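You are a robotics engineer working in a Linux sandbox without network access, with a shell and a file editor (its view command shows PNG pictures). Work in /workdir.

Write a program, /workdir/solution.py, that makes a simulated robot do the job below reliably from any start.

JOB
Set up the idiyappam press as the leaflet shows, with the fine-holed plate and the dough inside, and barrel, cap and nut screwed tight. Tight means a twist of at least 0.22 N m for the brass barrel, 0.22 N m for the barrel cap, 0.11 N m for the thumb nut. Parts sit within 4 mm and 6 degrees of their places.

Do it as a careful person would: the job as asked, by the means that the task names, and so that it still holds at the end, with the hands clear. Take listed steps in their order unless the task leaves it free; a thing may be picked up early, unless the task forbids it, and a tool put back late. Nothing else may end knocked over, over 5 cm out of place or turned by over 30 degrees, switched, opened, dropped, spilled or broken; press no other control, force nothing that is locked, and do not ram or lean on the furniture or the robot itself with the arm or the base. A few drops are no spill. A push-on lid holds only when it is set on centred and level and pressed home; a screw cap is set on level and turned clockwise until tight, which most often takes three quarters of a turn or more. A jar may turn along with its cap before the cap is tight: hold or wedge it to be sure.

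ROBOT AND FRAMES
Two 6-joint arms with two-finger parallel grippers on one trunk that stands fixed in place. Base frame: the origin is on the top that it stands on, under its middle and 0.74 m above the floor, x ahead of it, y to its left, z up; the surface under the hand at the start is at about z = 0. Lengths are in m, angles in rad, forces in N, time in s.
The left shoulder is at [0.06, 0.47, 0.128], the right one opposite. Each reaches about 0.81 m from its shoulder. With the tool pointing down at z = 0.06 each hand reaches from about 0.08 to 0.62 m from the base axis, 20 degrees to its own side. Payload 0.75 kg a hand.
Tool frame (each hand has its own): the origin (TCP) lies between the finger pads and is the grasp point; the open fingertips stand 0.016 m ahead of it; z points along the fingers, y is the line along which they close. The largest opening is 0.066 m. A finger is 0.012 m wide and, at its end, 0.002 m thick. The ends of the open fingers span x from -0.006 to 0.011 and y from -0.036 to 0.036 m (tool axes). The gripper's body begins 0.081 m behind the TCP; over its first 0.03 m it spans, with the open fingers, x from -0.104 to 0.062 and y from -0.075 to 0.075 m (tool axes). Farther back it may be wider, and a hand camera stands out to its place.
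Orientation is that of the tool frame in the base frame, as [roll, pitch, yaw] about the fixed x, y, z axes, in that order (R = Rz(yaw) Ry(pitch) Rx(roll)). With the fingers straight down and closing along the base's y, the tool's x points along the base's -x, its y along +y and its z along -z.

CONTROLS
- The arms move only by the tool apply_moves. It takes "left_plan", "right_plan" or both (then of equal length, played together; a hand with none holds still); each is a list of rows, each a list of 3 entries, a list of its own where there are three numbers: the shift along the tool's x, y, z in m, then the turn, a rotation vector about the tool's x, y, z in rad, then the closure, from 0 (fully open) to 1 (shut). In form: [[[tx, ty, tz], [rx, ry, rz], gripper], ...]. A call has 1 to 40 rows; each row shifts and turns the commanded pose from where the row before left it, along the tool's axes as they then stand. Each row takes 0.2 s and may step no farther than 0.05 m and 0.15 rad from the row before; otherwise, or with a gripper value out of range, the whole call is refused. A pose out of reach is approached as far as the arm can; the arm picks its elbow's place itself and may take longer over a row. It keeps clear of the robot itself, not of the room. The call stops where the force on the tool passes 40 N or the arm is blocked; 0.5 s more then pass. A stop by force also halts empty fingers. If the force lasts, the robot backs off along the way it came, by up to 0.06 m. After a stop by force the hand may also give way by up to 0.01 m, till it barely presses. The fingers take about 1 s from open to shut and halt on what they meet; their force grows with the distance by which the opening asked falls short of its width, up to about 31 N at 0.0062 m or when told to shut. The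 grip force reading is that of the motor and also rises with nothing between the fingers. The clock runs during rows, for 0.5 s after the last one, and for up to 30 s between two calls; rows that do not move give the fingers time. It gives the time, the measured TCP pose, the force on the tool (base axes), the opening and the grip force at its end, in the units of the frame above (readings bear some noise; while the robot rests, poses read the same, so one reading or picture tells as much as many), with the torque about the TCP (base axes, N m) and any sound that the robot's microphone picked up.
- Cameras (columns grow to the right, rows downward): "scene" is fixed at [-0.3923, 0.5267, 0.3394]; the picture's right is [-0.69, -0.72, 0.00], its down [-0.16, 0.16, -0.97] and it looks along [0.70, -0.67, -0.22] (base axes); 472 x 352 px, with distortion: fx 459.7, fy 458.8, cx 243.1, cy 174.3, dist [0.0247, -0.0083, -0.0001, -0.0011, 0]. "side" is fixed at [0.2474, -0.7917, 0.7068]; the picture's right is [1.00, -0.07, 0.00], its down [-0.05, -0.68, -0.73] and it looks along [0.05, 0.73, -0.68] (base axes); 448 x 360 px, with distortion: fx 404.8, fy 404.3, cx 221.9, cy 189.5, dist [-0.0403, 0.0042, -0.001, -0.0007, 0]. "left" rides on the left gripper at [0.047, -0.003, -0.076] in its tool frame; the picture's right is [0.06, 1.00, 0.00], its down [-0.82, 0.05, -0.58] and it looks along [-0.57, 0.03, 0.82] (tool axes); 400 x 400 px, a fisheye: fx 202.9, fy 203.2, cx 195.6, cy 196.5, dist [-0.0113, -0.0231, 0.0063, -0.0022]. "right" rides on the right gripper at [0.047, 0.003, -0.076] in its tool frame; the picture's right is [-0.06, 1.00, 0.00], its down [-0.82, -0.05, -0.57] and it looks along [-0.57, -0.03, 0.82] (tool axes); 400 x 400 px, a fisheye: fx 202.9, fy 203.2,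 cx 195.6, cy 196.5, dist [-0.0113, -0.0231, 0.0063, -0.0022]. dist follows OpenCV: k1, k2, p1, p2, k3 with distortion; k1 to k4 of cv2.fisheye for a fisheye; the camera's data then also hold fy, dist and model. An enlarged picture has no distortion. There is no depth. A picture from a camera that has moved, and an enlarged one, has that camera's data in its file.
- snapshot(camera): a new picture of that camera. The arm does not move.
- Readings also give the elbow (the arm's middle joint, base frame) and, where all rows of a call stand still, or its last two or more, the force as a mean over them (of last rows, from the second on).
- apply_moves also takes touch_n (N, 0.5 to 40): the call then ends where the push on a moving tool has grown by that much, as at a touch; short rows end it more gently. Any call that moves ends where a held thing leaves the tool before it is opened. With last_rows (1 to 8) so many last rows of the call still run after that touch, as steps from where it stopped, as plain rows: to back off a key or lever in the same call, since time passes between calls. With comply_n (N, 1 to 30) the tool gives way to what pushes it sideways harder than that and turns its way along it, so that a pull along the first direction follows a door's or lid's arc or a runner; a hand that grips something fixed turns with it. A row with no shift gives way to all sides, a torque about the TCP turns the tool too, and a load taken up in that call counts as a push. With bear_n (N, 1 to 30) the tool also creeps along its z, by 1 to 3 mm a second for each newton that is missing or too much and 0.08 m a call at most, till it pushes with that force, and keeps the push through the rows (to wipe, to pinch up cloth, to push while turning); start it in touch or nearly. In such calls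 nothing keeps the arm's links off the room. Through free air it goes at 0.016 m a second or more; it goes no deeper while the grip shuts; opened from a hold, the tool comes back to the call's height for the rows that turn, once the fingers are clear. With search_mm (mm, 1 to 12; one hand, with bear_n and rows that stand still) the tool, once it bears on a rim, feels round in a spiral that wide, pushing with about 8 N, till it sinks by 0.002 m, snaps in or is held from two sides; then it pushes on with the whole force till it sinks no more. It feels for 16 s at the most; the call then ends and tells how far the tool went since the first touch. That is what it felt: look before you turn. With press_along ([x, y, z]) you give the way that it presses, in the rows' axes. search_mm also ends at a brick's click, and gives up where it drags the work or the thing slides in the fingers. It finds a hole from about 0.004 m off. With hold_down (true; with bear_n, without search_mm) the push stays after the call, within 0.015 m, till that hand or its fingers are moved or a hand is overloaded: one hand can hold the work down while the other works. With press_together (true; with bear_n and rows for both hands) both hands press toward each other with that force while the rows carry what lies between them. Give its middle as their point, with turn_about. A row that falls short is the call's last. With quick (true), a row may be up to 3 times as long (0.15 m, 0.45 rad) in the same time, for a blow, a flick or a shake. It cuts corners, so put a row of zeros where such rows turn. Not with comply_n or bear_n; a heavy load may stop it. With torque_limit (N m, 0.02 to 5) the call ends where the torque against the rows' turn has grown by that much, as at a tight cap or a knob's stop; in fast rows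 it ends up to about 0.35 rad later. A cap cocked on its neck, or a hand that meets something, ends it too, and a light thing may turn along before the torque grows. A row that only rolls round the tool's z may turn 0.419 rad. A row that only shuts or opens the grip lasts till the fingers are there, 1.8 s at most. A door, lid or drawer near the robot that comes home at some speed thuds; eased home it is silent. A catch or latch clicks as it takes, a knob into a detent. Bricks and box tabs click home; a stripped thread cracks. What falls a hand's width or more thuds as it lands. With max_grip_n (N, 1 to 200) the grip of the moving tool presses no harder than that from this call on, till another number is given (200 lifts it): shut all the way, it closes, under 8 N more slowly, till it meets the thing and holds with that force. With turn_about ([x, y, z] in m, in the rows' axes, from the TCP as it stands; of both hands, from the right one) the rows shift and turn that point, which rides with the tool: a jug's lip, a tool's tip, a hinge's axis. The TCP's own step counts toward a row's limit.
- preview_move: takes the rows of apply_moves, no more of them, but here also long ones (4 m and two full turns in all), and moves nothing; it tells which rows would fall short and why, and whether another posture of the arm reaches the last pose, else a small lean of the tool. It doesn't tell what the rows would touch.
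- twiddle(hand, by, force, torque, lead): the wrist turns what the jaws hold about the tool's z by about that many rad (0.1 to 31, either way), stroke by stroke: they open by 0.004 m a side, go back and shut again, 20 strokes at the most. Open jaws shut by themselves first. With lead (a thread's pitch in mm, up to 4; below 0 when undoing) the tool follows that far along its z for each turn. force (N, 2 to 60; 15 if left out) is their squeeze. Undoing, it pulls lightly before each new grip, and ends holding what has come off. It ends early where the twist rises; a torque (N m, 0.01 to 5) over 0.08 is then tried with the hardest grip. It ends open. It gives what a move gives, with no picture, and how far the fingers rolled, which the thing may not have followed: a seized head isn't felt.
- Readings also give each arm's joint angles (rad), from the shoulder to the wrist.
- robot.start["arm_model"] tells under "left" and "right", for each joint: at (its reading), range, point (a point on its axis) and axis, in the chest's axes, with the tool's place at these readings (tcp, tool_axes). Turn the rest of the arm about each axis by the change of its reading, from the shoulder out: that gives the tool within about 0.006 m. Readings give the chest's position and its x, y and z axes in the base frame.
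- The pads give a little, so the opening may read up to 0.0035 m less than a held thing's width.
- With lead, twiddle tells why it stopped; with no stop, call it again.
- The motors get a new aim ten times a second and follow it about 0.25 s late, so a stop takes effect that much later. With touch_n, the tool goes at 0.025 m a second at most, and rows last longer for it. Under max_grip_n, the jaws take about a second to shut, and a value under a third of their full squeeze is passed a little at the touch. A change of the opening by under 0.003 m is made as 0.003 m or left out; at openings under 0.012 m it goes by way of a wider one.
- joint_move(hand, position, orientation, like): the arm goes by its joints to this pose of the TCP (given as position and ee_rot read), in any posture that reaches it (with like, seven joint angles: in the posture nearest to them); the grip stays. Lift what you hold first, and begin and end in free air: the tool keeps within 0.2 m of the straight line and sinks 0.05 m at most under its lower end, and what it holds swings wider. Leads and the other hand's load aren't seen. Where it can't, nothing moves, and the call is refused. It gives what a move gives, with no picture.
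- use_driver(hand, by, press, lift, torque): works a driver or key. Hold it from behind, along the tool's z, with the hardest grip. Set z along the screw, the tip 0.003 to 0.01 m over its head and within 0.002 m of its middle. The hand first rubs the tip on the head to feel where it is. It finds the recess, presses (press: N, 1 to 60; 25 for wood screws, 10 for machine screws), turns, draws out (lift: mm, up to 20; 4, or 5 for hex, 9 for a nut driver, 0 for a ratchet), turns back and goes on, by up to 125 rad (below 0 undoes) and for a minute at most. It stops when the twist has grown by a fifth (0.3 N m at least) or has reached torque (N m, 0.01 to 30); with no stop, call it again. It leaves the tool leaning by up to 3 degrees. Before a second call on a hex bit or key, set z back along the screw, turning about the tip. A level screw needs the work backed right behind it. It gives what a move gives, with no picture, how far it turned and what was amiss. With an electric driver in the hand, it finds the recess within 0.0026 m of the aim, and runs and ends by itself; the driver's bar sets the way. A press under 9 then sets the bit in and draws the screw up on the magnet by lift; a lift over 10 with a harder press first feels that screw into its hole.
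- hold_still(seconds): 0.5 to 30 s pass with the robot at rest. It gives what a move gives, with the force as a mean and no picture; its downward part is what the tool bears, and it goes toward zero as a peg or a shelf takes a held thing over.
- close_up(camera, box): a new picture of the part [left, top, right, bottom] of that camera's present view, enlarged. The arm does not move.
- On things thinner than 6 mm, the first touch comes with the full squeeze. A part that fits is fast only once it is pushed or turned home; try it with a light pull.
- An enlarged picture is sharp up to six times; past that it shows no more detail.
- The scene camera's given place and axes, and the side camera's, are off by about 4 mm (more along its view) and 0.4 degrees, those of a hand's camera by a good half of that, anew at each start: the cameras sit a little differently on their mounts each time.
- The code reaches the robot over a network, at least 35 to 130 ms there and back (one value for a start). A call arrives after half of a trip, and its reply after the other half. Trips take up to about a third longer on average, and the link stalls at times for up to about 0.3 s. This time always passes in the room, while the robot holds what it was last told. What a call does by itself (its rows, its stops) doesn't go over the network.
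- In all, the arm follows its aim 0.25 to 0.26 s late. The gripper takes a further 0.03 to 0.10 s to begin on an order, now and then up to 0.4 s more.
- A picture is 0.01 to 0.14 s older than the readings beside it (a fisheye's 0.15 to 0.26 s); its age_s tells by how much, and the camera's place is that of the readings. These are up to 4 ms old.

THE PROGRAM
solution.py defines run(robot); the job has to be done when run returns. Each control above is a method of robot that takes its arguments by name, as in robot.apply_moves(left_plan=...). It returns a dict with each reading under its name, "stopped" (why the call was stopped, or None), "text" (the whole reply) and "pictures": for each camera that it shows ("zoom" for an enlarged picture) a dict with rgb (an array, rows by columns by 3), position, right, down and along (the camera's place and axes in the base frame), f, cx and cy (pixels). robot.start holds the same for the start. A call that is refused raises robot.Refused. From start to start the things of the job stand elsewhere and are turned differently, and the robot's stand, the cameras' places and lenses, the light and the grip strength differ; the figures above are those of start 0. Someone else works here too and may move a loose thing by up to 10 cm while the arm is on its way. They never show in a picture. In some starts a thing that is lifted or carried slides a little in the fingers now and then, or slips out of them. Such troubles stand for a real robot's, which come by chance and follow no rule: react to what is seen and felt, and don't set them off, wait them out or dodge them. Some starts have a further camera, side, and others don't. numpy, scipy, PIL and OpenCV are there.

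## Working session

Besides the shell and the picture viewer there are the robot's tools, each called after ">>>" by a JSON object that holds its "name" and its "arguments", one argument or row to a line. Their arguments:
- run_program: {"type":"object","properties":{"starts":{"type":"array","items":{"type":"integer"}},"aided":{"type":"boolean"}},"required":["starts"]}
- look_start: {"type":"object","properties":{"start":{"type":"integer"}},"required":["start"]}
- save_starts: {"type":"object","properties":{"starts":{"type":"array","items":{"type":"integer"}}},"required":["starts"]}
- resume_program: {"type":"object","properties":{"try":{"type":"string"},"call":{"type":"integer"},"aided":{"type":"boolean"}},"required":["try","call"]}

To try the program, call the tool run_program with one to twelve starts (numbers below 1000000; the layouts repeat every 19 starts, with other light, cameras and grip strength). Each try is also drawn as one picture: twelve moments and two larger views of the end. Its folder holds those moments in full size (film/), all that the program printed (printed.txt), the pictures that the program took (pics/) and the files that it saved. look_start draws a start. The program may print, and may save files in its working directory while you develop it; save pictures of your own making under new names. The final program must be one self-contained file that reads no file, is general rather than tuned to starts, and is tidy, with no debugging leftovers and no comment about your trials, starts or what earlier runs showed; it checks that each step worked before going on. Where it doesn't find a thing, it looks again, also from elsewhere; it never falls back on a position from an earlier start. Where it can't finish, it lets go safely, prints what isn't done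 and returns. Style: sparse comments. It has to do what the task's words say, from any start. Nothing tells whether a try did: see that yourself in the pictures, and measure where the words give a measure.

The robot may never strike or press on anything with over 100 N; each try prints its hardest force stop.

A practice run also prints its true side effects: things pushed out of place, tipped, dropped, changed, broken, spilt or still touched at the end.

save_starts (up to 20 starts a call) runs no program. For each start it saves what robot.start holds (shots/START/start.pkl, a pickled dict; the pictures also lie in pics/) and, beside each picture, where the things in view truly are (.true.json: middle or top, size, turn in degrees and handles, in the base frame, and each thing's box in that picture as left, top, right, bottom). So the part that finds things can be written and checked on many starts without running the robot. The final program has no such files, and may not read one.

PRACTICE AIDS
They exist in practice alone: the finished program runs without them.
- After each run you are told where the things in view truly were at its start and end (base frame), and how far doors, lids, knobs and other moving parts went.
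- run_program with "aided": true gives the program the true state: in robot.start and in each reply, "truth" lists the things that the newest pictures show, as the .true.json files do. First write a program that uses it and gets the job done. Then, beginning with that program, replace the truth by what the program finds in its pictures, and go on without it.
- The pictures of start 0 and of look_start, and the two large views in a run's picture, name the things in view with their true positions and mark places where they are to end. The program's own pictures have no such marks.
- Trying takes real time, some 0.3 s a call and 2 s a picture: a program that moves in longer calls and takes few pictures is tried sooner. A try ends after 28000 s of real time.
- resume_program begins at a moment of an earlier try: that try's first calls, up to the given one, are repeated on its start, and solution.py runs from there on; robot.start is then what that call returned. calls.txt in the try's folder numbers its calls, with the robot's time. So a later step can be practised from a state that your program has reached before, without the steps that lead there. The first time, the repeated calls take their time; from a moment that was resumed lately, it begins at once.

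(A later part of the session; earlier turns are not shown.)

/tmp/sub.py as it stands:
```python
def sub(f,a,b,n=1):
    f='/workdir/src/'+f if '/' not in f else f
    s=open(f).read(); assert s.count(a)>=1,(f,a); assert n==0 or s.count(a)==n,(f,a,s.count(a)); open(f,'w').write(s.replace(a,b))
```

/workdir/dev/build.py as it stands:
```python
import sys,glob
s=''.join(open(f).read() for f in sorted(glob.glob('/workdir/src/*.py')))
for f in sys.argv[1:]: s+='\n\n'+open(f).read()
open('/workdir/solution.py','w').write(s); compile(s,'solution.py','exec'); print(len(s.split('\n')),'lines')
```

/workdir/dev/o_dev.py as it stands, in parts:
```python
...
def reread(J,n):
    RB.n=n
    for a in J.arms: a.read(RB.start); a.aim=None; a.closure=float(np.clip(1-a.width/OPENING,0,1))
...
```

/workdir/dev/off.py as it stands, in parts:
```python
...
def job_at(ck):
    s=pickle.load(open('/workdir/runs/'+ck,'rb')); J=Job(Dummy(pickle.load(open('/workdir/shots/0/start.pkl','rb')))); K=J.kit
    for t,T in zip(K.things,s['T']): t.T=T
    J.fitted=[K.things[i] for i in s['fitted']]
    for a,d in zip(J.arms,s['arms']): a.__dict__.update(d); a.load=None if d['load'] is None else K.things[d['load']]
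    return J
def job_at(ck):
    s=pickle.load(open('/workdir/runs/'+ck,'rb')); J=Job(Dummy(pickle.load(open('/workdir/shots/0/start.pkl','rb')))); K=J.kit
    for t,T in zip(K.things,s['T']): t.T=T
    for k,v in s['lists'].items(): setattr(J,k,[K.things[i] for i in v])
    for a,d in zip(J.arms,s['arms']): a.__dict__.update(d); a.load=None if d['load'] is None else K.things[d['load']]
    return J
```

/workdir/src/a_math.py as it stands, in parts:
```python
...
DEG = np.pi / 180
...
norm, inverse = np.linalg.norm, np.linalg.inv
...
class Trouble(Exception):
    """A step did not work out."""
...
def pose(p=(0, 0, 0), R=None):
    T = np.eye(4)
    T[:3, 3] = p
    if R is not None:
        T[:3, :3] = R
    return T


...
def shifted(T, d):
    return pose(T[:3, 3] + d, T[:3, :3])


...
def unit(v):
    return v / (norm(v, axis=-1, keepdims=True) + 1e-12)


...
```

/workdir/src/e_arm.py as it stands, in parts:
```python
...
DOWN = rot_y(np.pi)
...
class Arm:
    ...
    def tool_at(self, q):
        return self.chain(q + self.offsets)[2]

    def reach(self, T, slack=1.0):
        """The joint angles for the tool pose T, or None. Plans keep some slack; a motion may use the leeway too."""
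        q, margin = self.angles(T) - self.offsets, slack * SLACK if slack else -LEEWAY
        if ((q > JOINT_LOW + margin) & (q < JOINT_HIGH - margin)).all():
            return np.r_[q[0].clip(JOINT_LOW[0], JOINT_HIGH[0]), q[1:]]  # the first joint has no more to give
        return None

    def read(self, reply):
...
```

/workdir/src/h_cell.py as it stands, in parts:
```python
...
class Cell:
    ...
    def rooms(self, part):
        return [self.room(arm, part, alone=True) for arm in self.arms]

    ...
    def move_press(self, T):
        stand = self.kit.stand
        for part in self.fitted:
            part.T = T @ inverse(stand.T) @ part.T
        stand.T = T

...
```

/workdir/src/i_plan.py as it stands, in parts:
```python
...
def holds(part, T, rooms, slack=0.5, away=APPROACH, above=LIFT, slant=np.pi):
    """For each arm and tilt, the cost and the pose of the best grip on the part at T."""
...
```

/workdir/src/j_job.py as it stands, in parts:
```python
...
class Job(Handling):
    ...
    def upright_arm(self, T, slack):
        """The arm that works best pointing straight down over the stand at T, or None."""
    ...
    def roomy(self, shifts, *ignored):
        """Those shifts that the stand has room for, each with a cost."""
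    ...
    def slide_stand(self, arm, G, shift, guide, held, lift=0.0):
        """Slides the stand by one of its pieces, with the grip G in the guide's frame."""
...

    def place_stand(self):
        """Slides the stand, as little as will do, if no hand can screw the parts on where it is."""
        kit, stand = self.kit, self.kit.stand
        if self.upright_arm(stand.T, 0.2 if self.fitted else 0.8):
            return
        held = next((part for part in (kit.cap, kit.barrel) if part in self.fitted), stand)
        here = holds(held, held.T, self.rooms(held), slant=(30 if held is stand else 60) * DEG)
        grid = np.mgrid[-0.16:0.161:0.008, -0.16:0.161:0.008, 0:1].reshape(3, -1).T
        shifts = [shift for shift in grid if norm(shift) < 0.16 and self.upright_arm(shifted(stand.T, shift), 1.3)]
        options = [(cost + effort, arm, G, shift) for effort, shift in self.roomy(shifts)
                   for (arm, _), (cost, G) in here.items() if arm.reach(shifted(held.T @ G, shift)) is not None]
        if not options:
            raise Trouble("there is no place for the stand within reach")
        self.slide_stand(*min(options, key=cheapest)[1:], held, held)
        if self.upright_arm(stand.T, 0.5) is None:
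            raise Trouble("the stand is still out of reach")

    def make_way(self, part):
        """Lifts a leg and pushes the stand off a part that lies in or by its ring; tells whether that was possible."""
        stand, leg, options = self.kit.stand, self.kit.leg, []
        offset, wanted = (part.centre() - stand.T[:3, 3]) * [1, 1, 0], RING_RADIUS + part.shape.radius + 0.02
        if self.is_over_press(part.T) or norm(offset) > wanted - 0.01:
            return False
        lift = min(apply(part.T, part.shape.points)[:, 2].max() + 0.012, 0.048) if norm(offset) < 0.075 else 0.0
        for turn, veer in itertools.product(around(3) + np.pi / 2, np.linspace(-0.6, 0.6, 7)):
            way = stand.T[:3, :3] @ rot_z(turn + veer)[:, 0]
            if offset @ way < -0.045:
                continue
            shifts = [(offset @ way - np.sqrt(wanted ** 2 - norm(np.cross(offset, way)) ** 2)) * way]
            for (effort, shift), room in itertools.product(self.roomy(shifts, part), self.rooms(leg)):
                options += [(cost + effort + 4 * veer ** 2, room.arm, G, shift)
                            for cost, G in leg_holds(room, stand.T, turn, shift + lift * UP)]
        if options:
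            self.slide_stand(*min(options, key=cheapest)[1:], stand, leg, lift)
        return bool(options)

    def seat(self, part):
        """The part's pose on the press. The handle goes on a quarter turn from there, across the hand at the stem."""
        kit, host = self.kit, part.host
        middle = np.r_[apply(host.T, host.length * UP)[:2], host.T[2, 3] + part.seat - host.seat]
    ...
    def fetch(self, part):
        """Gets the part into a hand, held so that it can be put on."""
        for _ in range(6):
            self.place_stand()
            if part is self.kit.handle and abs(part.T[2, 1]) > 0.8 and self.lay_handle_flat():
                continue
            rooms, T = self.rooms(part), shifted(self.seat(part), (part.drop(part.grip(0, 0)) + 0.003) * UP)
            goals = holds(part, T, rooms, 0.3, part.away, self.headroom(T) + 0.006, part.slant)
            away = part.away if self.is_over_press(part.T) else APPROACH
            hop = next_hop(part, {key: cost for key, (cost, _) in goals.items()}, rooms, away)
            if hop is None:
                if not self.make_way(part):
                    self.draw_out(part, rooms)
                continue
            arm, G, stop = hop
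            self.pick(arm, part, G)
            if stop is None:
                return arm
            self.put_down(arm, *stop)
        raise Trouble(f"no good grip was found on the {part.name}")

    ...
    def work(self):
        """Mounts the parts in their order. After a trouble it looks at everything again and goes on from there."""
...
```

```bash
cd /workdir; cat > /tmp/e.py <<'E'
exec(open('/tmp/sub.py').read())
sub('j_job.py','''    def place_stand(self):
        """Slides the stand, as little as will do, if no hand can screw the parts on where it is."""
        kit, stand = self.kit, self.kit.stand
        if self.upright_arm(stand.T, 0.2 if self.fitted else 0.8):
            return
        held = next((part for part in (kit.cap, kit.barrel) if part in self.fitted), stand)
        here = holds(held, held.T, self.rooms(held), slant=(30 if held is stand else 60) * DEG)
        grid = np.mgrid[-0.16:0.161:0.008, -0.16:0.161:0.008, 0:1].reshape(3, -1).T
        shifts = [shift for shift in grid if norm(shift) < 0.16 and self.upright_arm(shifted(stand.T, shift), 1.3)]
        options = [(cost + effort, arm, G, shift) for effort, shift in self.roomy(shifts)
''','''    def place_stand(self, forward=-0.16, *ignored):
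        """Slides the stand, at least so far forward but as little as will do, to where a hand can screw parts on."""
        kit, stand = self.kit, self.kit.stand
        held = next((part for part in (kit.cap, kit.barrel) if part in self.fitted), stand)
        here = holds(held, held.T, self.rooms(held), slant=(30 if held is stand else 60) * DEG)
        grid = np.mgrid[forward:0.161:0.008, -0.16:0.161:0.008, 0:1].reshape(3, -1).T
        shifts = [shift for shift in grid if norm(shift) < 0.16 and self.upright_arm(shifted(stand.T, shift), 1.3)]
        options = [(cost + effort, arm, G, shift) for effort, shift in self.roomy(shifts, *ignored)
''')
sub('j_job.py','''            self.place_stand()
''','''            if not self.upright_arm(self.kit.stand.T, 0.2 if self.fitted else 0.8):
                self.place_stand()
''')
sub('j_job.py','''            self.slide_stand(*min(options, key=cheapest)[1:], stand, leg, lift)
        return bool(options)
''','''            self.slide_stand(*min(options, key=cheapest)[1:], stand, leg, lift)
        elif lift and stand.T[0, 3] < 0.24:
            self.place_stand(0.06, part)
            raise Trouble(f"the {part.name} has been moved with the stand, whose legs were out of reach")
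        return bool(options)
''')
E
python3 /tmp/e.py; cat > /tmp/t16.py <<'E'
exec(open('/workdir/dev/off.py').read())
J=job_at('093_start41/ck_1014.pkl'); K=J.kit
for a in J.arms: a.q=a.reach(pose((0.3,-0.5*a.sign,0.25),DOWN)); a.tool=a.tool_at(a.q)
def ss(arm,G,shift,guide,held,lift=0):
    print(arm.side,shift,held.name,lift); J.move_press(shifted(K.stand.T,shift))
    if not lift:
        d=K.nut.T[:3,3]-K.stand.T[:3,3]
        if norm(d)>0.047: K.nut.T[:3,3]=K.stand.T[:3,3]+unit(d)*0.047
J.slide_stand=ss
for i in range(2):
    try: print(J.make_way(K.nut))
    except Trouble as e: print(e)
E
python3 /tmp/t16.py; grep -n "ck_1014\|ck_1011\|DROP" runs/093_start41/log.txt | cut -c1-150; sed -n '1010,1015p' runs/093_start41/calls.txt
```

```text
right [0.06 0.02 0.  ] cap 0
the nut has been moved with the stand, whose legs were out of reach
left [-0.13  0.06 -0.  ] stand's leg 0.031270340001144994
True
36:  93  156    DROP fine-holed plate r133 z169 true [0.292, 0.143, 0.004] yaw -72.0 tilt 0
99: 171  302    DROP barrel r158 z194 true [0.375, -0.071, 0.029] yaw -158.0 tilt 97
196: 322  548    DROP dough r172 z211 true [0.2, 0.224, 0.019] yaw -155.0 tilt 90
280: 446  771    DROP plunger r98 z214 true [0.105, -0.193, 0.012] yaw 14.0 tilt 100
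446: 731 1280    DROP handle r144 z177 true [0.296, -0.071, 0.008] yaw -112.0 tilt 0
524: 841 1468    DROP nut r17 z259 true [0.155, -0.012, 0.01] yaw -123.0 tilt 0
596:1011 1976     == viewed from 1002: ck_1011
605:1014 1994  == mount nut: ck_1014
614:1014 1994  == recover: ck_1014
1010 1976.4 s apply_moves
1011 1976.5 s close_up
1012 1990.8 s apply_moves
1013 1994.5 s apply_moves
1014 1994.6 s close_up
1015 2012.7 s apply_moves
```

```bash
cd /workdir; cat > dev/o_t.py <<'E'
def go(J):
    reread(J,1014); J.work(); print(J.to_do)
RESUME='/workdir/runs/093_start41/ck_1014.pkl'
E
python3 dev/build.py dev/o_dev.py dev/o_t.py
```

```text
2291 lines
```

>>> {"name": "resume_program", "arguments": {
  "try": "093_start41",
  "call": 1014,
  "aided": true
}}

```text
start 41: the program ran to its end; ended at 3474 s after 467 calls; force stops 0; side effects: press nut was dropped, not set down; press plate was dropped, not set down; press plunger was dropped, not set down; press barrel was dropped, not set down; press dough was dropped, not set down; picture: runs/096_start41/film.png
truly, at the start (base frame, m): press stand middle [0.181, 0.004, 0.036], turned 160.0 degrees; fine-holed plate middle [0.308, 0.287, 0.026], turned -88.0 degrees; dough roll middle [0.16, 0.316, 0.027], turned -105.0 degrees; brass plunger middle [0.048, -0.143, 0.053], turned 7.0 degrees; cross handle middle [0.183, -0.25, 0.008], turned 179.0 degrees; brass barrel middle [0.361, 0.04, 0.029], turned -74.0 degrees; barrel cap middle [0.454, -0.296, 0.012], turned 75.0 degrees; thumb nut middle [0.128, -0.158, 0.01], turned -92.0 degrees; slotted plate middle [0.31, 0.207, 0.026], turned -58.0 degrees; leaflet middle [0.563, 0.057, 0.133], turned -90.0 degrees; plate rest middle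 [0.308, 0.287, 0.011], turned -88.0 degrees; star plate middle [0.305, 0.367, 0.026], turned -88.0 degrees; steel saucer middle [0.16, 0.316, 0.006], turned -105.0 degrees
truly, at the end (base frame, m): press stand middle [0.231, 0.037, 0.042], turned 172.0 degrees; fine-holed plate middle [0.234, 0.037, 0.078], turned 67.0 degrees; dough roll middle [0.235, 0.037, 0.104], turned 45.0 degrees; brass plunger middle [0.242, 0.04, 0.179], turned 143.0 degrees; cross handle middle [0.245, 0.041, 0.212], turned -127.0 degrees; brass barrel middle [0.236, 0.038, 0.106], turned 80.0 degrees; barrel cap middle [0.239, 0.039, 0.146], turned 164.0 degrees; thumb nut middle [0.188, 0.009, 0.01], turned -118.0 degrees; star plate middle [0.305, 0.367, 0.026], turned -88.0 degrees; plate rest middle [0.308, 0.287, 0.011], turned -88.0 degrees; steel saucer middle [0.164, 0.308, 0.006], turned -105.0 degrees; steel canister middle [0.59, 0.62, 0.068], turned -76.0 degrees; slotted plate middle [0.31, 0.207, 0.026], turned -58.0 degrees
Trouble: the right arm fell short (no reason given).
Trouble: the right arm fell short (no reason given).
Trouble: the stand is not where it was.
Trouble: the stand is not where it was.
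Trouble: the stand is not where it was.
Trouble: the cap is not where it was.
Trouble: the stand is not where it was.
Trouble: the cap is not where it was.
[<<run_path>.Part object at 0x7f536db27610>]
```

```bash
cd /workdir; grep -v "^.\{10\} *fit \|find_press\|take_stock" runs/096_start41/log.txt | cut -c1-170 | head -42
```

```text
1014 1995  == mount nut: ck_1014
1014 1995  mount nut
1014 1995   hop none
1014 1995   make_way nut
1014 1995    place_stand 0.0600 nut
1014 1995     slide_stand right [-6 -9 14]L120 [0.06 0.02 0.  ] cap cap
1024 2034      close_on right cap
1025 2036      -> close_on  w56.0
1036 2044      x the right arm fell short (no reason given)
1036 2044     x the right arm fell short (no reason given)
1036 2044    x the right arm fell short (no reason given)
1036 2044   x the right arm fell short (no reason given)
1036 2044  == recover: ck_1036
1036 2044  recover nut
1036 2044   free_hands
1085 2165    search (.,.,.,.) nut
1094 2195     spot [ 0.17 -0.    0.01] views 4
1094 2195     == viewed from 1085: ck_1094
1094 2195    -> search True nut [ 3 -2  1] [176 -1  2]L1 true [0.174, 0.001, 0.01] yaw -125.0 tilt 0
1096 2220   look_round left handle
1097 2220   -> look_round True 
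1097 2220  == mount nut: ck_1097
1097 2220  mount nut
1097 2220   hop none
1097 2220   make_way nut
1097 2220    place_stand 0.0600 nut
1097 2220     slide_stand right [-7 -8 14]L120 [0.06 0.02 0.  ] cap cap
1107 2259      close_on right cap
1108 2260      -> close_on  w56.3
1119 2269      x the right arm fell short (no reason given)
1119 2269     x the right arm fell short (no reason given)
1119 2269    x the right arm fell short (no reason given)
1119 2269   x the right arm fell short (no reason given)
1119 2269  == recover: ck_1119
1119 2269  recover nut
1119 2269   free_hands
1168 2390    search (.,.,.,.) nut
1177 2413     spot [0.19 0.01 0.01] views 4
1177 2413     == viewed from 1168: ck_1177
1177 2413    -> search True nut [ 3 -3 -3] [191  6 -2]L1 true [0.188, 0.009, 0.01] yaw -118.0 tilt 0
1178 2433   look_round left handle
1179 2433   -> look_round False 
```

```bash
cd /workdir; cp /tmp/src_bak12/j_job.py src/j_job.py; diff -r /tmp/src_bak12 src | grep -c '^[<>]'; cp -r src /tmp/src_bak13; python3 dev/build.py; python3 -m pyflakes solution.py 2>&1 | head; awk 'length>120' solution.py | wc -l; grep -n "pickle\|open(\|imwrite\|truth" solution.py; head -30 solution.py
```

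```text
15
2149 lines
python3.13: No module named pyflakes
0
"""Sets up the idiyappam press: plate, barrel, dough, plunger, cap, handle and nut, in the leaflet's order.

Things are found and measured by fitting their shapes to the hand cameras' pictures. Poses are 4 x 4 matrices in
the base frame, in metres; shapes are written in millimetres.
"""
import contextlib
import functools
import itertools
import operator

import cv2
import numpy as np
from scipy.optimize import least_squares
from scipy.spatial import KDTree
from scipy.spatial.transform import Rotation

MM = 0.001
DEG = np.pi / 180
UP = np.array([0.0, 0.0, 1.0])
norm, inverse = np.linalg.norm, np.linalg.inv
cheapest, quality = operator.itemgetter(0), operator.attrgetter("quality")


class Trouble(Exception):
    """A step did not work out."""


# ---------------------------------------------------------------- geometry

def rot_x(a):
```

>>> {"name": "run_program", "arguments": {
  "starts": [212,213,214,215,216,217,218,219,220,221,222,223],
  "aided": false
}}

```text
start 212: the program ran to its end; ended at 1062 s after 740 calls; force stops 0; side effects: none; picture: runs/097_start212/film.png
truly, at the start (base frame, m): press stand middle [0.181, 0.004, 0.036], turned 160.0 degrees; fine-holed plate middle [0.307, 0.287, 0.026], turned -88.0 degrees; dough roll middle [0.16, 0.316, 0.027], turned -105.0 degrees; brass plunger middle [0.048, -0.143, 0.053], turned 7.0 degrees; cross handle middle [0.183, -0.249, 0.008], turned 179.0 degrees; brass barrel middle [0.361, 0.04, 0.029], turned -73.0 degrees; barrel cap middle [0.454, -0.296, 0.012], turned 75.0 degrees; thumb nut middle [0.129, -0.158, 0.01], turned -92.0 degrees; leaflet middle [0.563, 0.057, 0.133], turned -90.0 degrees;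 slotted plate middle [0.31, 0.207, 0.026], turned -58.0 degrees; plate rest middle [0.307, 0.287, 0.011], turned -88.0 degrees; star plate middle [0.305, 0.367, 0.026], turned -88.0 degrees; steel saucer middle [0.16, 0.316, 0.006], turned -105.0 degrees
truly, at the end (base frame, m): press stand middle [0.189, 0.015, 0.036], turned 161.0 degrees; fine-holed plate middle [0.189, 0.015, 0.072], turned 17.0 degrees; dough roll middle [0.191, 0.016, 0.098], turned -36.0 degrees; brass plunger middle [0.188, 0.015, 0.173], turned 132.0 degrees; cross handle middle [0.189, 0.015, 0.207], turned 40.0 degrees; brass barrel middle [0.189, 0.015, 0.1], turned 137.0 degrees; barrel cap middle [0.189, 0.015, 0.14], turned 45.0 degrees; thumb nut middle [0.188, 0.015, 0.224], turned -39.0 degrees; star plate middle [0.305, 0.367, 0.026], turned -88.0 degrees; plate rest middle [0.307, 0.287, 0.011], turned -88.0 degrees; steel saucer middle [0.16, 0.316, 0.006], turned -105.0 degrees; steel canister middle [0.59, 0.62, 0.068], turned -76.0 degrees; slotted plate middle [0.31, 0.207, 0.026], turned -58.0 degrees
The press is set up.

start 213: the program ran to its end; ended at 1006 s after 684 calls; force stops 0; side effects: none; picture: runs/097_start213/film.png
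truly, at the start (base frame, m): press stand middle [0.234, 0.031, 0.036], turned 131.0 degrees; fine-holed plate middle [0.366, 0.3, 0.026], turned -93.0 degrees; dough roll middle [0.247, 0.365, 0.027], turned -91.0 degrees; brass plunger middle [0.121, -0.147, 0.053], turned 55.0 degrees; cross handle middle [0.186, -0.241, 0.008], turned -150.0 degrees; brass barrel middle [0.073, 0.209, 0.04], turned -71.0 degrees; barrel cap middle [0.366, -0.195, 0.012], turned 124.0 degrees; thumb nut middle [0.085, -0.069, 0.01], turned 110.0 degrees; slotted plate middle [0.361, 0.22, 0.026], turned -63.0 degrees; plate rest middle [0.366, 0.3, 0.011], turned -93.0 degrees; leaflet middle [0.546, -0.04, 0.133], turned -94.0 degrees; star plate middle [0.37, 0.38, 0.026], turned -93.0 degrees; steel saucer middle [0.247, 0.365, 0.006], turned -91.0 degrees
truly, at the end (base frame, m): press stand middle [0.234, 0.031, 0.036], turned 131.0 degrees; fine-holed plate middle [0.234, 0.031, 0.072], turned -30.0 degrees; dough roll middle [0.236, 0.03, 0.097], turned -47.0 degrees; brass plunger middle [0.233, 0.031, 0.171], turned -78.0 degrees; cross handle middle [0.234, 0.031, 0.205], turned -168.0 degrees; brass barrel middle [0.234, 0.031, 0.1], turned 171.0 degrees; barrel cap middle [0.234, 0.031, 0.14], turned -123.0 degrees; thumb nut middle [0.233, 0.031, 0.222], turned -55.0 degrees; star plate middle [0.37, 0.38, 0.026], turned -93.0 degrees; steel saucer middle [0.247, 0.365, 0.006], turned -91.0 degrees; plate rest middle [0.366, 0.3, 0.011], turned -93.0 degrees; steel canister middle [0.59, 0.62, 0.068], turned -76.0 degrees; slotted plate middle [0.361, 0.22, 0.026], turned -63.0 degrees
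The press is set up.

start 214: the program ran to its end; ended at 1459 s after 871 calls; force stops 0; side effects: none; picture: runs/097_start214/film.png
truly, at the start (base frame, m): press stand middle [0.188, 0.008, 0.036], turned 114.0 degrees; fine-holed plate middle [0.35, 0.253, 0.026], turned -92.0 degrees; dough roll middle [0.074, 0.281, 0.027], turned -120.0 degrees; brass plunger middle [0.206, -0.243, 0.053], turned -116.0 degrees; cross handle middle [0.338, -0.206, 0.008], turned 82.0 degrees; brass barrel middle [0.228, 0.213, 0.029], turned 169.0 degrees; barrel cap middle [0.123, -0.202, 0.012], turned -44.0 degrees; thumb nut middle [0.355, -0.057, 0.01], turned 155.0 degrees; slotted plate middle [0.347, 0.173, 0.026], turned -62.0 degrees; plate rest middle [0.35, 0.253, 0.011], turned -92.0 degrees; leaflet middle [0.523, -0.032, 0.133], turned -96.0 degrees; star plate middle [0.353, 0.333, 0.026], turned -92.0 degrees; steel saucer middle [0.074, 0.281, 0.006], turned -120.0 degrees
truly, at the end (base frame, m): press stand middle [0.208, 0.026, 0.036], turned 116.0 degrees; fine-holed plate middle [0.209, 0.025, 0.072], turned -24.0 degrees; dough roll middle [0.21, 0.025, 0.098], turned -94.0 degrees; brass plunger middle [0.209, 0.026, 0.173], turned 115.0 degrees; cross handle middle [0.208, 0.026, 0.207], turned -64.0 degrees; brass barrel middle [0.208, 0.026, 0.1], turned -138.0 degrees; barrel cap middle [0.208, 0.026, 0.14], turned 143.0 degrees; thumb nut middle [0.209, 0.026, 0.224], turned 13.0 degrees; star plate middle [0.353, 0.333, 0.026], turned -92.0 degrees; plate rest middle [0.35, 0.253, 0.011], turned -92.0 degrees; steel canister middle [0.59, 0.62, 0.068], turned -76.0 degrees; steel saucer middle [0.074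, 0.281, 0.006], turned -120.0 degrees; slotted plate middle [0.347, 0.173, 0.026], turned -62.0 degrees
Trouble: the left arm fell short (stopped in row 2 (left hand): the held thing left the tool; the commanded pose is now the measured one).
Trouble: the plunger has slipped out of the fingers.
Trouble: the plunger has slipped out of the fingers.
Trouble: the right arm fell short (stopped in row 7 (right hand): the held thing left the tool; the commanded pose is now the measured one).
The press is set up.

start 215: the program ran to its end; ended at 1046 s after 665 calls; force stops 0; side effects: none; picture: runs/097_start215/film.png
truly, at the start (base frame, m): press stand middle [0.223, -0.086, 0.036], turned 87.0 degrees; fine-holed plate middle [0.299, 0.144, 0.026], turned -90.0 degrees; dough roll middle [0.075, 0.196, 0.027], turned -117.0 degrees; brass plunger middle [0.138, -0.225, 0.053], turned -68.0 degrees; cross handle middle [0.363, -0.087, 0.008], turned 94.0 degrees; brass barrel middle [0.149, 0.047, 0.029], turned -1.0 degrees; barrel cap middle [0.195, -0.331, 0.012], turned -96.0 degrees; thumb nut middle [0.384, -0.345, 0.01], turned -144.0 degrees; slotted plate middle [0.298, 0.064, 0.026], turned -60.0 degrees; plate rest middle [0.299, 0.144, 0.011], turned -90.0 degrees; star plate middle [0.299, 0.224, 0.026], turned -90.0 degrees; leaflet middle [0.541, -0.122, 0.133], turned -85.0 degrees; steel saucer middle [0.075, 0.196, 0.006], turned -117.0 degrees
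truly, at the end (base frame, m): press stand middle [0.223, -0.086, 0.036], turned 87.0 degrees; fine-holed plate middle [0.223, -0.085, 0.072], turned -60.0 degrees; dough roll middle [0.223, -0.085, 0.098], turned -53.0 degrees; brass plunger middle [0.222, -0.086, 0.173], turned 25.0 degrees; cross handle middle [0.222, -0.086, 0.207], turned -154.0 degrees; brass barrel middle [0.223, -0.086, 0.1], turned -119.0 degrees; barrel cap middle [0.223, -0.086, 0.14], turned 54.0 degrees; thumb nut middle [0.222, -0.086, 0.224], turned 123.0 degrees; steel canister middle [0.59, 0.47, 0.068], turned -76.0 degrees; star plate middle [0.299, 0.224, 0.026], turned -90.0 degrees; plate rest middle [0.299, 0.144, 0.011], turned -90.0 degrees; steel saucer middle [0.075, 0.196, 0.006], turned -117.0 degrees
The press is set up.

start 216: the program ran to its end; ended at 1023 s after 700 calls; force stops 0; side effects: none; picture: runs/097_start216/film.png
truly, at the start (base frame, m): press stand middle [0.16, -0.055, 0.036], turned -97.0 degrees; fine-holed plate middle [0.319, 0.229, 0.026], turned -90.0 degrees; dough roll middle [0.175, 0.282, 0.027], turned -60.0 degrees; brass plunger middle [0.226, -0.235, 0.053], turned -1.0 degrees; cross handle middle [0.315, -0.368, 0.008], turned -18.0 degrees; brass barrel middle [0.166, 0.106, 0.029], turned 108.0 degrees; barrel cap middle [0.12, -0.225, 0.012], turned -154.0 degrees; thumb nut middle [0.301, 0.024, 0.01], turned -8.0 degrees; slotted plate middle [0.319, 0.149, 0.026], turned -60.0 degrees; plate rest middle [0.319, 0.229, 0.011], turned -90.0 degrees; leaflet middle [0.53, -0.175, 0.133], turned -95.0 degrees; star plate middle [0.32, 0.309, 0.026], turned -90.0 degrees; steel saucer middle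 [0.175, 0.282, 0.006], turned -60.0 degrees
truly, at the end (base frame, m): press stand middle [0.194, -0.065, 0.036], turned -100.0 degrees; fine-holed plate middle [0.194, -0.065, 0.072], turned 90.0 degrees; dough roll middle [0.196, -0.064, 0.098], turned 51.0 degrees; brass plunger middle [0.194, -0.065, 0.173], turned -100.0 degrees; cross handle middle [0.193, -0.065, 0.207], turned 80.0 degrees; brass barrel middle [0.194, -0.065, 0.1], turned -135.0 degrees; barrel cap middle [0.194, -0.065, 0.14], turned 26.0 degrees; thumb nut middle [0.194, -0.065, 0.224], turned -142.0 degrees; star plate middle [0.32, 0.309, 0.026], turned -90.0 degrees; steel saucer middle [0.175, 0.282, 0.006], turned -60.0 degrees; plate rest middle [0.319, 0.229, 0.011], turned -90.0 degrees; slotted plate middle [0.319, 0.149, 0.026], turned -60.0 degrees; leaflet middle [0.53, -0.175, 0.133], turned -95.0 degrees
The press is set up.

start 217: the program ran to its end; ended at 1088 s after 708 calls; force stops 0; side effects: none; picture: runs/097_start217/film.png
truly, at the start (base frame, m): press stand middle [0.276, 0.011, 0.036], turned -102.0 degrees; fine-holed plate middle [0.406, 0.279, 0.026], turned -93.0 degrees; dough roll middle [0.265, 0.39, 0.027], turned -75.0 degrees; brass plunger middle [0.426, -0.113, 0.053], turned -34.0 degrees; cross handle middle [0.213, -0.331, 0.008], turned -32.0 degrees; brass barrel middle [0.162, 0.207, 0.029], turned 140.0 degrees; barrel cap middle [0.221, -0.139, 0.012], turned -87.0 degrees; thumb nut middle [0.361, -0.241, 0.01], turned 86.0 degrees; slotted plate middle [0.401, 0.2, 0.026], turned -63.0 degrees; plate rest middle [0.406, 0.279, 0.011], turned -93.0 degrees; leaflet middle [0.615, 0.097, 0.133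], turned -94.0 degrees; star plate middle [0.41, 0.359, 0.026], turned -93.0 degrees; steel saucer middle [0.265, 0.39, 0.006], turned -75.0 degrees
truly, at the end (base frame, m): press stand middle [0.262, 0.034, 0.036], turned -104.0 degrees; fine-holed plate middle [0.262, 0.033, 0.072], turned -150.0 degrees; dough roll middle [0.264, 0.034, 0.098], turned -30.0 degrees; brass plunger middle [0.262, 0.034, 0.173], turned 45.0 degrees; cross handle middle [0.262, 0.034, 0.207], turned -45.0 degrees; brass barrel middle [0.262, 0.034, 0.1], turned -115.0 degrees; barrel cap middle [0.262, 0.034, 0.14], turned 62.0 degrees; thumb nut middle [0.262, 0.034, 0.224], turned 52.0 degrees; steel saucer middle [0.265, 0.39, 0.006], turned -75.0 degrees; star plate middle [0.41, 0.359, 0.026], turned -93.0 degrees; plate rest middle [0.406, 0.279, 0.011], turned -93.0 degrees; slotted plate middle [0.401, 0.2, 0.026], turned -63.0 degrees
The press is set up.

start 218: the program ran to its end; ended at 1054 s after 690 calls; force stops 0; side effects: none; picture: runs/097_start218/film.png
truly, at the start (base frame, m): press stand middle [0.162, 0.047, 0.036], turned -76.0 degrees; fine-holed plate middle [0.409, 0.255, 0.026], turned -84.0 degrees; dough roll middle [0.287, 0.21, 0.027], turned -91.0 degrees; brass plunger middle [0.459, -0.371, 0.053], turned -97.0 degrees; cross handle middle [0.295, -0.099, 0.008], turned 2.0 degrees; brass barrel middle [0.341, -0.018, 0.029], turned -50.0 degrees; barrel cap middle [0.203, -0.221, 0.012], turned 19.0 degrees; thumb nut middle [0.349, -0.409, 0.01], turned -14.0 degrees; slotted plate middle [0.418, 0.176, 0.026], turned -54.0 degrees; steel saucer middle [0.287, 0.21, 0.006], turned -91.0 degrees; plate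 rest middle [0.409, 0.255, 0.011], turned -84.0 degrees; star plate middle [0.4, 0.335, 0.026], turned -84.0 degrees; leaflet middle [0.596, -0.094, 0.133], turned -87.0 degrees
truly, at the end (base frame, m): press stand middle [0.183, 0.063, 0.036], turned -77.0 degrees; fine-holed plate middle [0.183, 0.063, 0.072], turned -16.0 degrees; dough roll middle [0.185, 0.063, 0.098], turned -52.0 degrees; brass plunger middle [0.183, 0.064, 0.173], turned 105.0 degrees; cross handle middle [0.184, 0.064, 0.207], turned 103.0 degrees; brass barrel middle [0.183, 0.063, 0.1], turned 135.0 degrees; barrel cap middle [0.183, 0.063, 0.14], turned -121.0 degrees; thumb nut middle [0.183, 0.064, 0.224], turned -154.0 degrees; star plate middle [0.4, 0.335, 0.026], turned -84.0 degrees; plate rest middle [0.409, 0.255, 0.011], turned -84.0 degrees; steel saucer middle [0.287, 0.21, 0.006], turned -91.0 degrees; steel canister middle [0.64, 0.57, 0.068], turned -76.0 degrees; slotted plate middle [0.418, 0.176, 0.026], turned -54.0 degrees
The press is set up.

start 219: the program ran to its end; ended at 1212 s after 751 calls; force stops 0; side effects: none; picture: runs/097_start219/film.png
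truly, at the start (base frame, m): press stand middle [0.229, -0.106, 0.036], turned -178.0 degrees; fine-holed plate middle [0.279, 0.178, 0.026], turned -90.0 degrees; dough roll middle [0.059, 0.225, 0.027], turned -61.0 degrees; brass plunger middle [0.035, -0.298, 0.053], turned 178.0 degrees; cross handle middle [0.217, -0.359, 0.008], turned -175.0 degrees; brass barrel middle [0.11, 0.077, 0.029], turned -167.0 degrees; barrel cap middle [0.074, -0.127, 0.012], turned 30.0 degrees; thumb nut middle [0.261, -0.271, 0.01], turned 148.0 degrees; steel canister middle [0.54, 0.52, 0.068], turned -76.0 degrees; star plate middle [0.279, 0.258, 0.026], turned -90.0 degrees; plate rest middle [0.279, 0.178, 0.011], turned -90.0 degrees; leaflet middle [0.467, -0.009, 0.133], turned -93.0 degrees; slotted plate middle [0.278, 0.098, 0.026], turned -60.0 degrees
truly, at the end (base frame, m): press stand middle [0.228, -0.105, 0.036], turned -178.0 degrees; fine-holed plate middle [0.228, -0.105, 0.072], turned -45.0 degrees; dough roll middle [0.23, -0.105, 0.098], turned 10.0 degrees; brass plunger middle [0.228, -0.105, 0.173], turned 92.0 degrees; cross handle middle [0.228, -0.105, 0.207], turned 2.0 degrees; brass barrel middle [0.228, -0.105, 0.1], turned -116.0 degrees; barrel cap middle [0.228, -0.105, 0.14], turned 117.0 degrees; thumb nut middle [0.228, -0.105, 0.224], turned 35.0 degrees; steel canister middle [0.54, 0.52, 0.068], turned -76.0 degrees; star plate middle [0.279, 0.257, 0.026], turned -90.0 degrees; plate rest middle [0.279, 0.177, 0.011], turned -90.0 degrees; steel saucer middle [0.059, 0.225, 0.006], turned -61.0 degrees
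Trouble: the right arm fell short (stopped in row 8 (right hand): the held thing left the tool; the commanded pose is now the measured one).
The press is set up.

start 220: the program ran to its end; ended at 1117 s after 720 calls; force stops 0; side effects: none; picture: runs/097_start220/film.png
truly, at the start (base frame, m): press stand middle [0.2, 0.04, 0.036], turned -77.0 degrees; fine-holed plate middle [0.354, 0.24, 0.026], turned -94.0 degrees; dough roll middle [0.159, 0.341, 0.027], turned -84.0 degrees; brass plunger middle [0.143, -0.321, 0.053], turned -7.0 degrees; cross handle middle [0.334, -0.183, 0.008], turned -3.0 degrees; brass barrel middle [0.229, 0.203, 0.029], turned 162.0 degrees; barrel cap middle [0.153, -0.124, 0.012], turned 37.0 degrees; thumb nut middle [0.23, -0.131, 0.01], turned -14.0 degrees; slotted plate middle [0.348, 0.16, 0.026], turned -64.0 degrees; plate rest middle [0.354, 0.24, 0.011], turned -94.0 degrees; star plate middle [0.359, 0.32, 0.026], turned -94.0 degrees; leaflet middle [0.524, 0.072, 0.133], turned -84.0 degrees; steel saucer middle [0.159, 0.341, 0.006], turned -84.0 degrees
truly, at the end (base frame, m): press stand middle [0.2, 0.04, 0.036], turned -77.0 degrees; fine-holed plate middle [0.199, 0.04, 0.072], turned -60.0 degrees; dough roll middle [0.201, 0.041, 0.098], turned 16.0 degrees; brass plunger middle [0.199, 0.04, 0.173], turned 73.0 degrees; cross handle middle [0.2, 0.04, 0.207], turned -17.0 degrees; brass barrel middle [0.2, 0.04, 0.1], turned -127.0 degrees; barrel cap middle [0.2, 0.04, 0.14], turned -131.0 degrees; thumb nut middle [0.199, 0.04, 0.224], turned 166.0 degrees; star plate middle [0.359, 0.32, 0.026], turned -94.0 degrees; steel saucer middle [0.159, 0.341, 0.006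], turned -84.0 degrees; plate rest middle [0.354, 0.24, 0.011], turned -94.0 degrees; steel canister middle [0.59, 0.62, 0.068], turned -76.0 degrees; slotted plate middle [0.348, 0.16, 0.026], turned -64.0 degrees
The press is set up.

start 221: the program ran to its end; ended at 1102 s after 671 calls; force stops 0; side effects: none; picture: runs/097_start221/film.png
truly, at the start (base frame, m): press stand middle [0.258, -0.102, 0.036], turned 91.0 degrees; fine-holed plate middle [0.327, 0.137, 0.026], turned -86.0 degrees; dough roll middle [0.081, 0.272, 0.027], turned -108.0 degrees; brass plunger middle [0.191, -0.254, 0.053], turned -81.0 degrees; cross handle middle [0.331, -0.227, 0.008], turned 175.0 degrees; brass barrel middle [0.181, 0.082, 0.029], turned 9.0 degrees; barrel cap middle [0.36, -0.338, 0.012], turned 41.0 degrees; thumb nut middle [0.098, -0.281, 0.01], turned -91.0 degrees; slotted plate middle [0.333, 0.058, 0.026], turned -56.0 degrees; plate rest middle [0.327, 0.137, 0.011], turned -86.0 degrees; leaflet middle [0.534, -0.151, 0.133], turned -87.0 degrees; star plate middle [0.321, 0.217, 0.026], turned -86.0 degrees; steel saucer middle [0.081, 0.272, 0.006], turned -108.0 degrees
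truly, at the end (base frame, m): press stand middle [0.258, -0.102, 0.036], turned 91.0 degrees; fine-holed plate middle [0.258, -0.102, 0.072], turned -30.0 degrees; dough roll middle [0.258, -0.102, 0.098], turned -4.0 degrees; brass plunger middle [0.258, -0.102, 0.173], turned -30.0 degrees; cross handle middle [0.258, -0.102, 0.207], turned -29.0 degrees; brass barrel middle [0.258, -0.102, 0.1], turned -103.0 degrees; barrel cap middle [0.258, -0.102, 0.14], turned 124.0 degrees; thumb nut middle [0.258, -0.102, 0.224], turned 111.0 degrees; steel canister middle [0.59, 0.52, 0.068], turned -76.0 degrees; star plate middle [0.321, 0.217, 0.026], turned -86.0 degrees; steel saucer middle [0.081, 0.272, 0.006], turned -108.0 degrees; plate rest middle [0.327, 0.137, 0.011], turned -86.0 degrees
Trouble: the dough is not where it was.
The press is set up.

start 222: the program ran to its end; ended at 1399 s after 817 calls; force stops 0; side effects: none; picture: runs/097_start222/film.png
truly, at the start (base frame, m): press stand middle [0.258, -0.046, 0.036], turned -74.0 degrees; fine-holed plate middle [0.429, 0.246, 0.026], turned -101.0 degrees; dough roll middle [0.242, 0.265, 0.027], turned -88.0 degrees; brass plunger middle [0.264, -0.483, 0.053], turned -143.0 degrees; cross handle middle [0.251, -0.258, 0.008], turned 27.0 degrees; brass barrel middle [0.317, 0.143, 0.029], turned 3.0 degrees; barrel cap middle [0.439, -0.116, 0.012], turned 104.0 degrees; thumb nut middle [0.321, -0.351, 0.01], turned 44.0 degrees; slotted plate middle [0.413, 0.167, 0.026], turned -71.0 degrees; plate rest middle [0.429, 0.246, 0.011], turned -101.0 degrees; steel saucer middle [0.242, 0.265, 0.006], turned -88.0 degrees; star plate middle [0.445, 0.324,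 0.026], turned -101.0 degrees; leaflet middle [0.648, -0.165, 0.133], turned -91.0 degrees
truly, at the end (base frame, m): press stand middle [0.258, -0.046, 0.036], turned -74.0 degrees; fine-holed plate middle [0.257, -0.046, 0.072], turned 2.0 degrees; dough roll middle [0.259, -0.045, 0.098], turned 121.0 degrees; brass plunger middle [0.258, -0.046, 0.173], turned -165.0 degrees; cross handle middle [0.258, -0.046, 0.206], turned 106.0 degrees; brass barrel middle [0.258, -0.046, 0.1], turned -130.0 degrees; barrel cap middle [0.258, -0.046, 0.14], turned -80.0 degrees; thumb nut middle [0.258, -0.046, 0.224], turned -97.0 degrees; star plate middle [0.445, 0.324, 0.026], turned -101.0 degrees; steel saucer middle [0.242, 0.265, 0.006], turned -88.0 degrees; plate rest middle [0.43, 0.245, 0.011], turned -101.0 degrees; slotted plate middle [0.415, 0.166, 0.026], turned -70.0 degrees; steel canister middle [0.69, 0.52, 0.068], turned -76.0 degrees
Trouble: the left arm fell short (stopped in row 9 (left hand): the held thing left the tool; the commanded pose is now the measured one).
Trouble: the right arm fell short (stopped in row 5 (right hand): the held thing left the tool; the commanded pose is now the measured one).
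Trouble: the cap is not where it was.
The press is set up.

start 223: the program ran to its end; ended at 1120 s after 719 calls; force stops 0; side effects: none; picture: runs/097_start223/film.png
truly, at the start (base frame, m): press stand middle [0.287, 0.013, 0.036], turned 94.0 degrees; fine-holed plate middle [0.464, 0.237, 0.026], turned -83.0 degrees; dough roll middle [0.272, 0.248, 0.027], turned -72.0 degrees; brass plunger middle [0.439, -0.252, 0.053], turned 102.0 degrees; cross handle middle [0.435, -0.354, 0.008], turned -155.0 degrees; brass barrel middle [0.405, 0.472, 0.029], turned 75.0 degrees; barrel cap middle [0.279, -0.21, 0.012], turned -177.0 degrees; thumb nut middle [0.252, -0.389, 0.01], turned -164.0 degrees; slotted plate middle [0.473, 0.157, 0.026], turned -53.0 degrees; steel saucer middle [0.272, 0.248, 0.006], turned -72.0 degrees; plate rest middle [0.464, 0.237, 0.011], turned -83.0 degrees; star plate middle [0.454, 0.316, 0.026], turned -83.0 degrees; leaflet middle [0.657, -0.039, 0.133], turned -91.0 degrees
truly, at the end (base frame, m): press stand middle [0.287, 0.05, 0.036], turned 90.0 degrees; fine-holed plate middle [0.286, 0.05, 0.072], turned -105.0 degrees; dough roll middle [0.287, 0.048, 0.098], turned 18.0 degrees; brass plunger middle [0.287, 0.049, 0.173], turned 150.0 degrees; cross handle middle [0.286, 0.049, 0.207], turned 150.0 degrees; brass barrel middle [0.287, 0.05, 0.1], turned -120.0 degrees; barrel cap middle [0.287, 0.05, 0.14], turned 46.0 degrees; thumb nut middle [0.287, 0.049, 0.224], turned -32.0 degrees; star plate middle [0.454, 0.316, 0.026], turned -83.0 degrees; steel saucer middle [0.272, 0.249, 0.006], turned -72.0 degrees; plate rest middle [0.464, 0.237, 0.011], turned -83.0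 degrees; slotted plate middle [0.473, 0.157, 0.026], turned -53.0 degrees
The press is set up.
```

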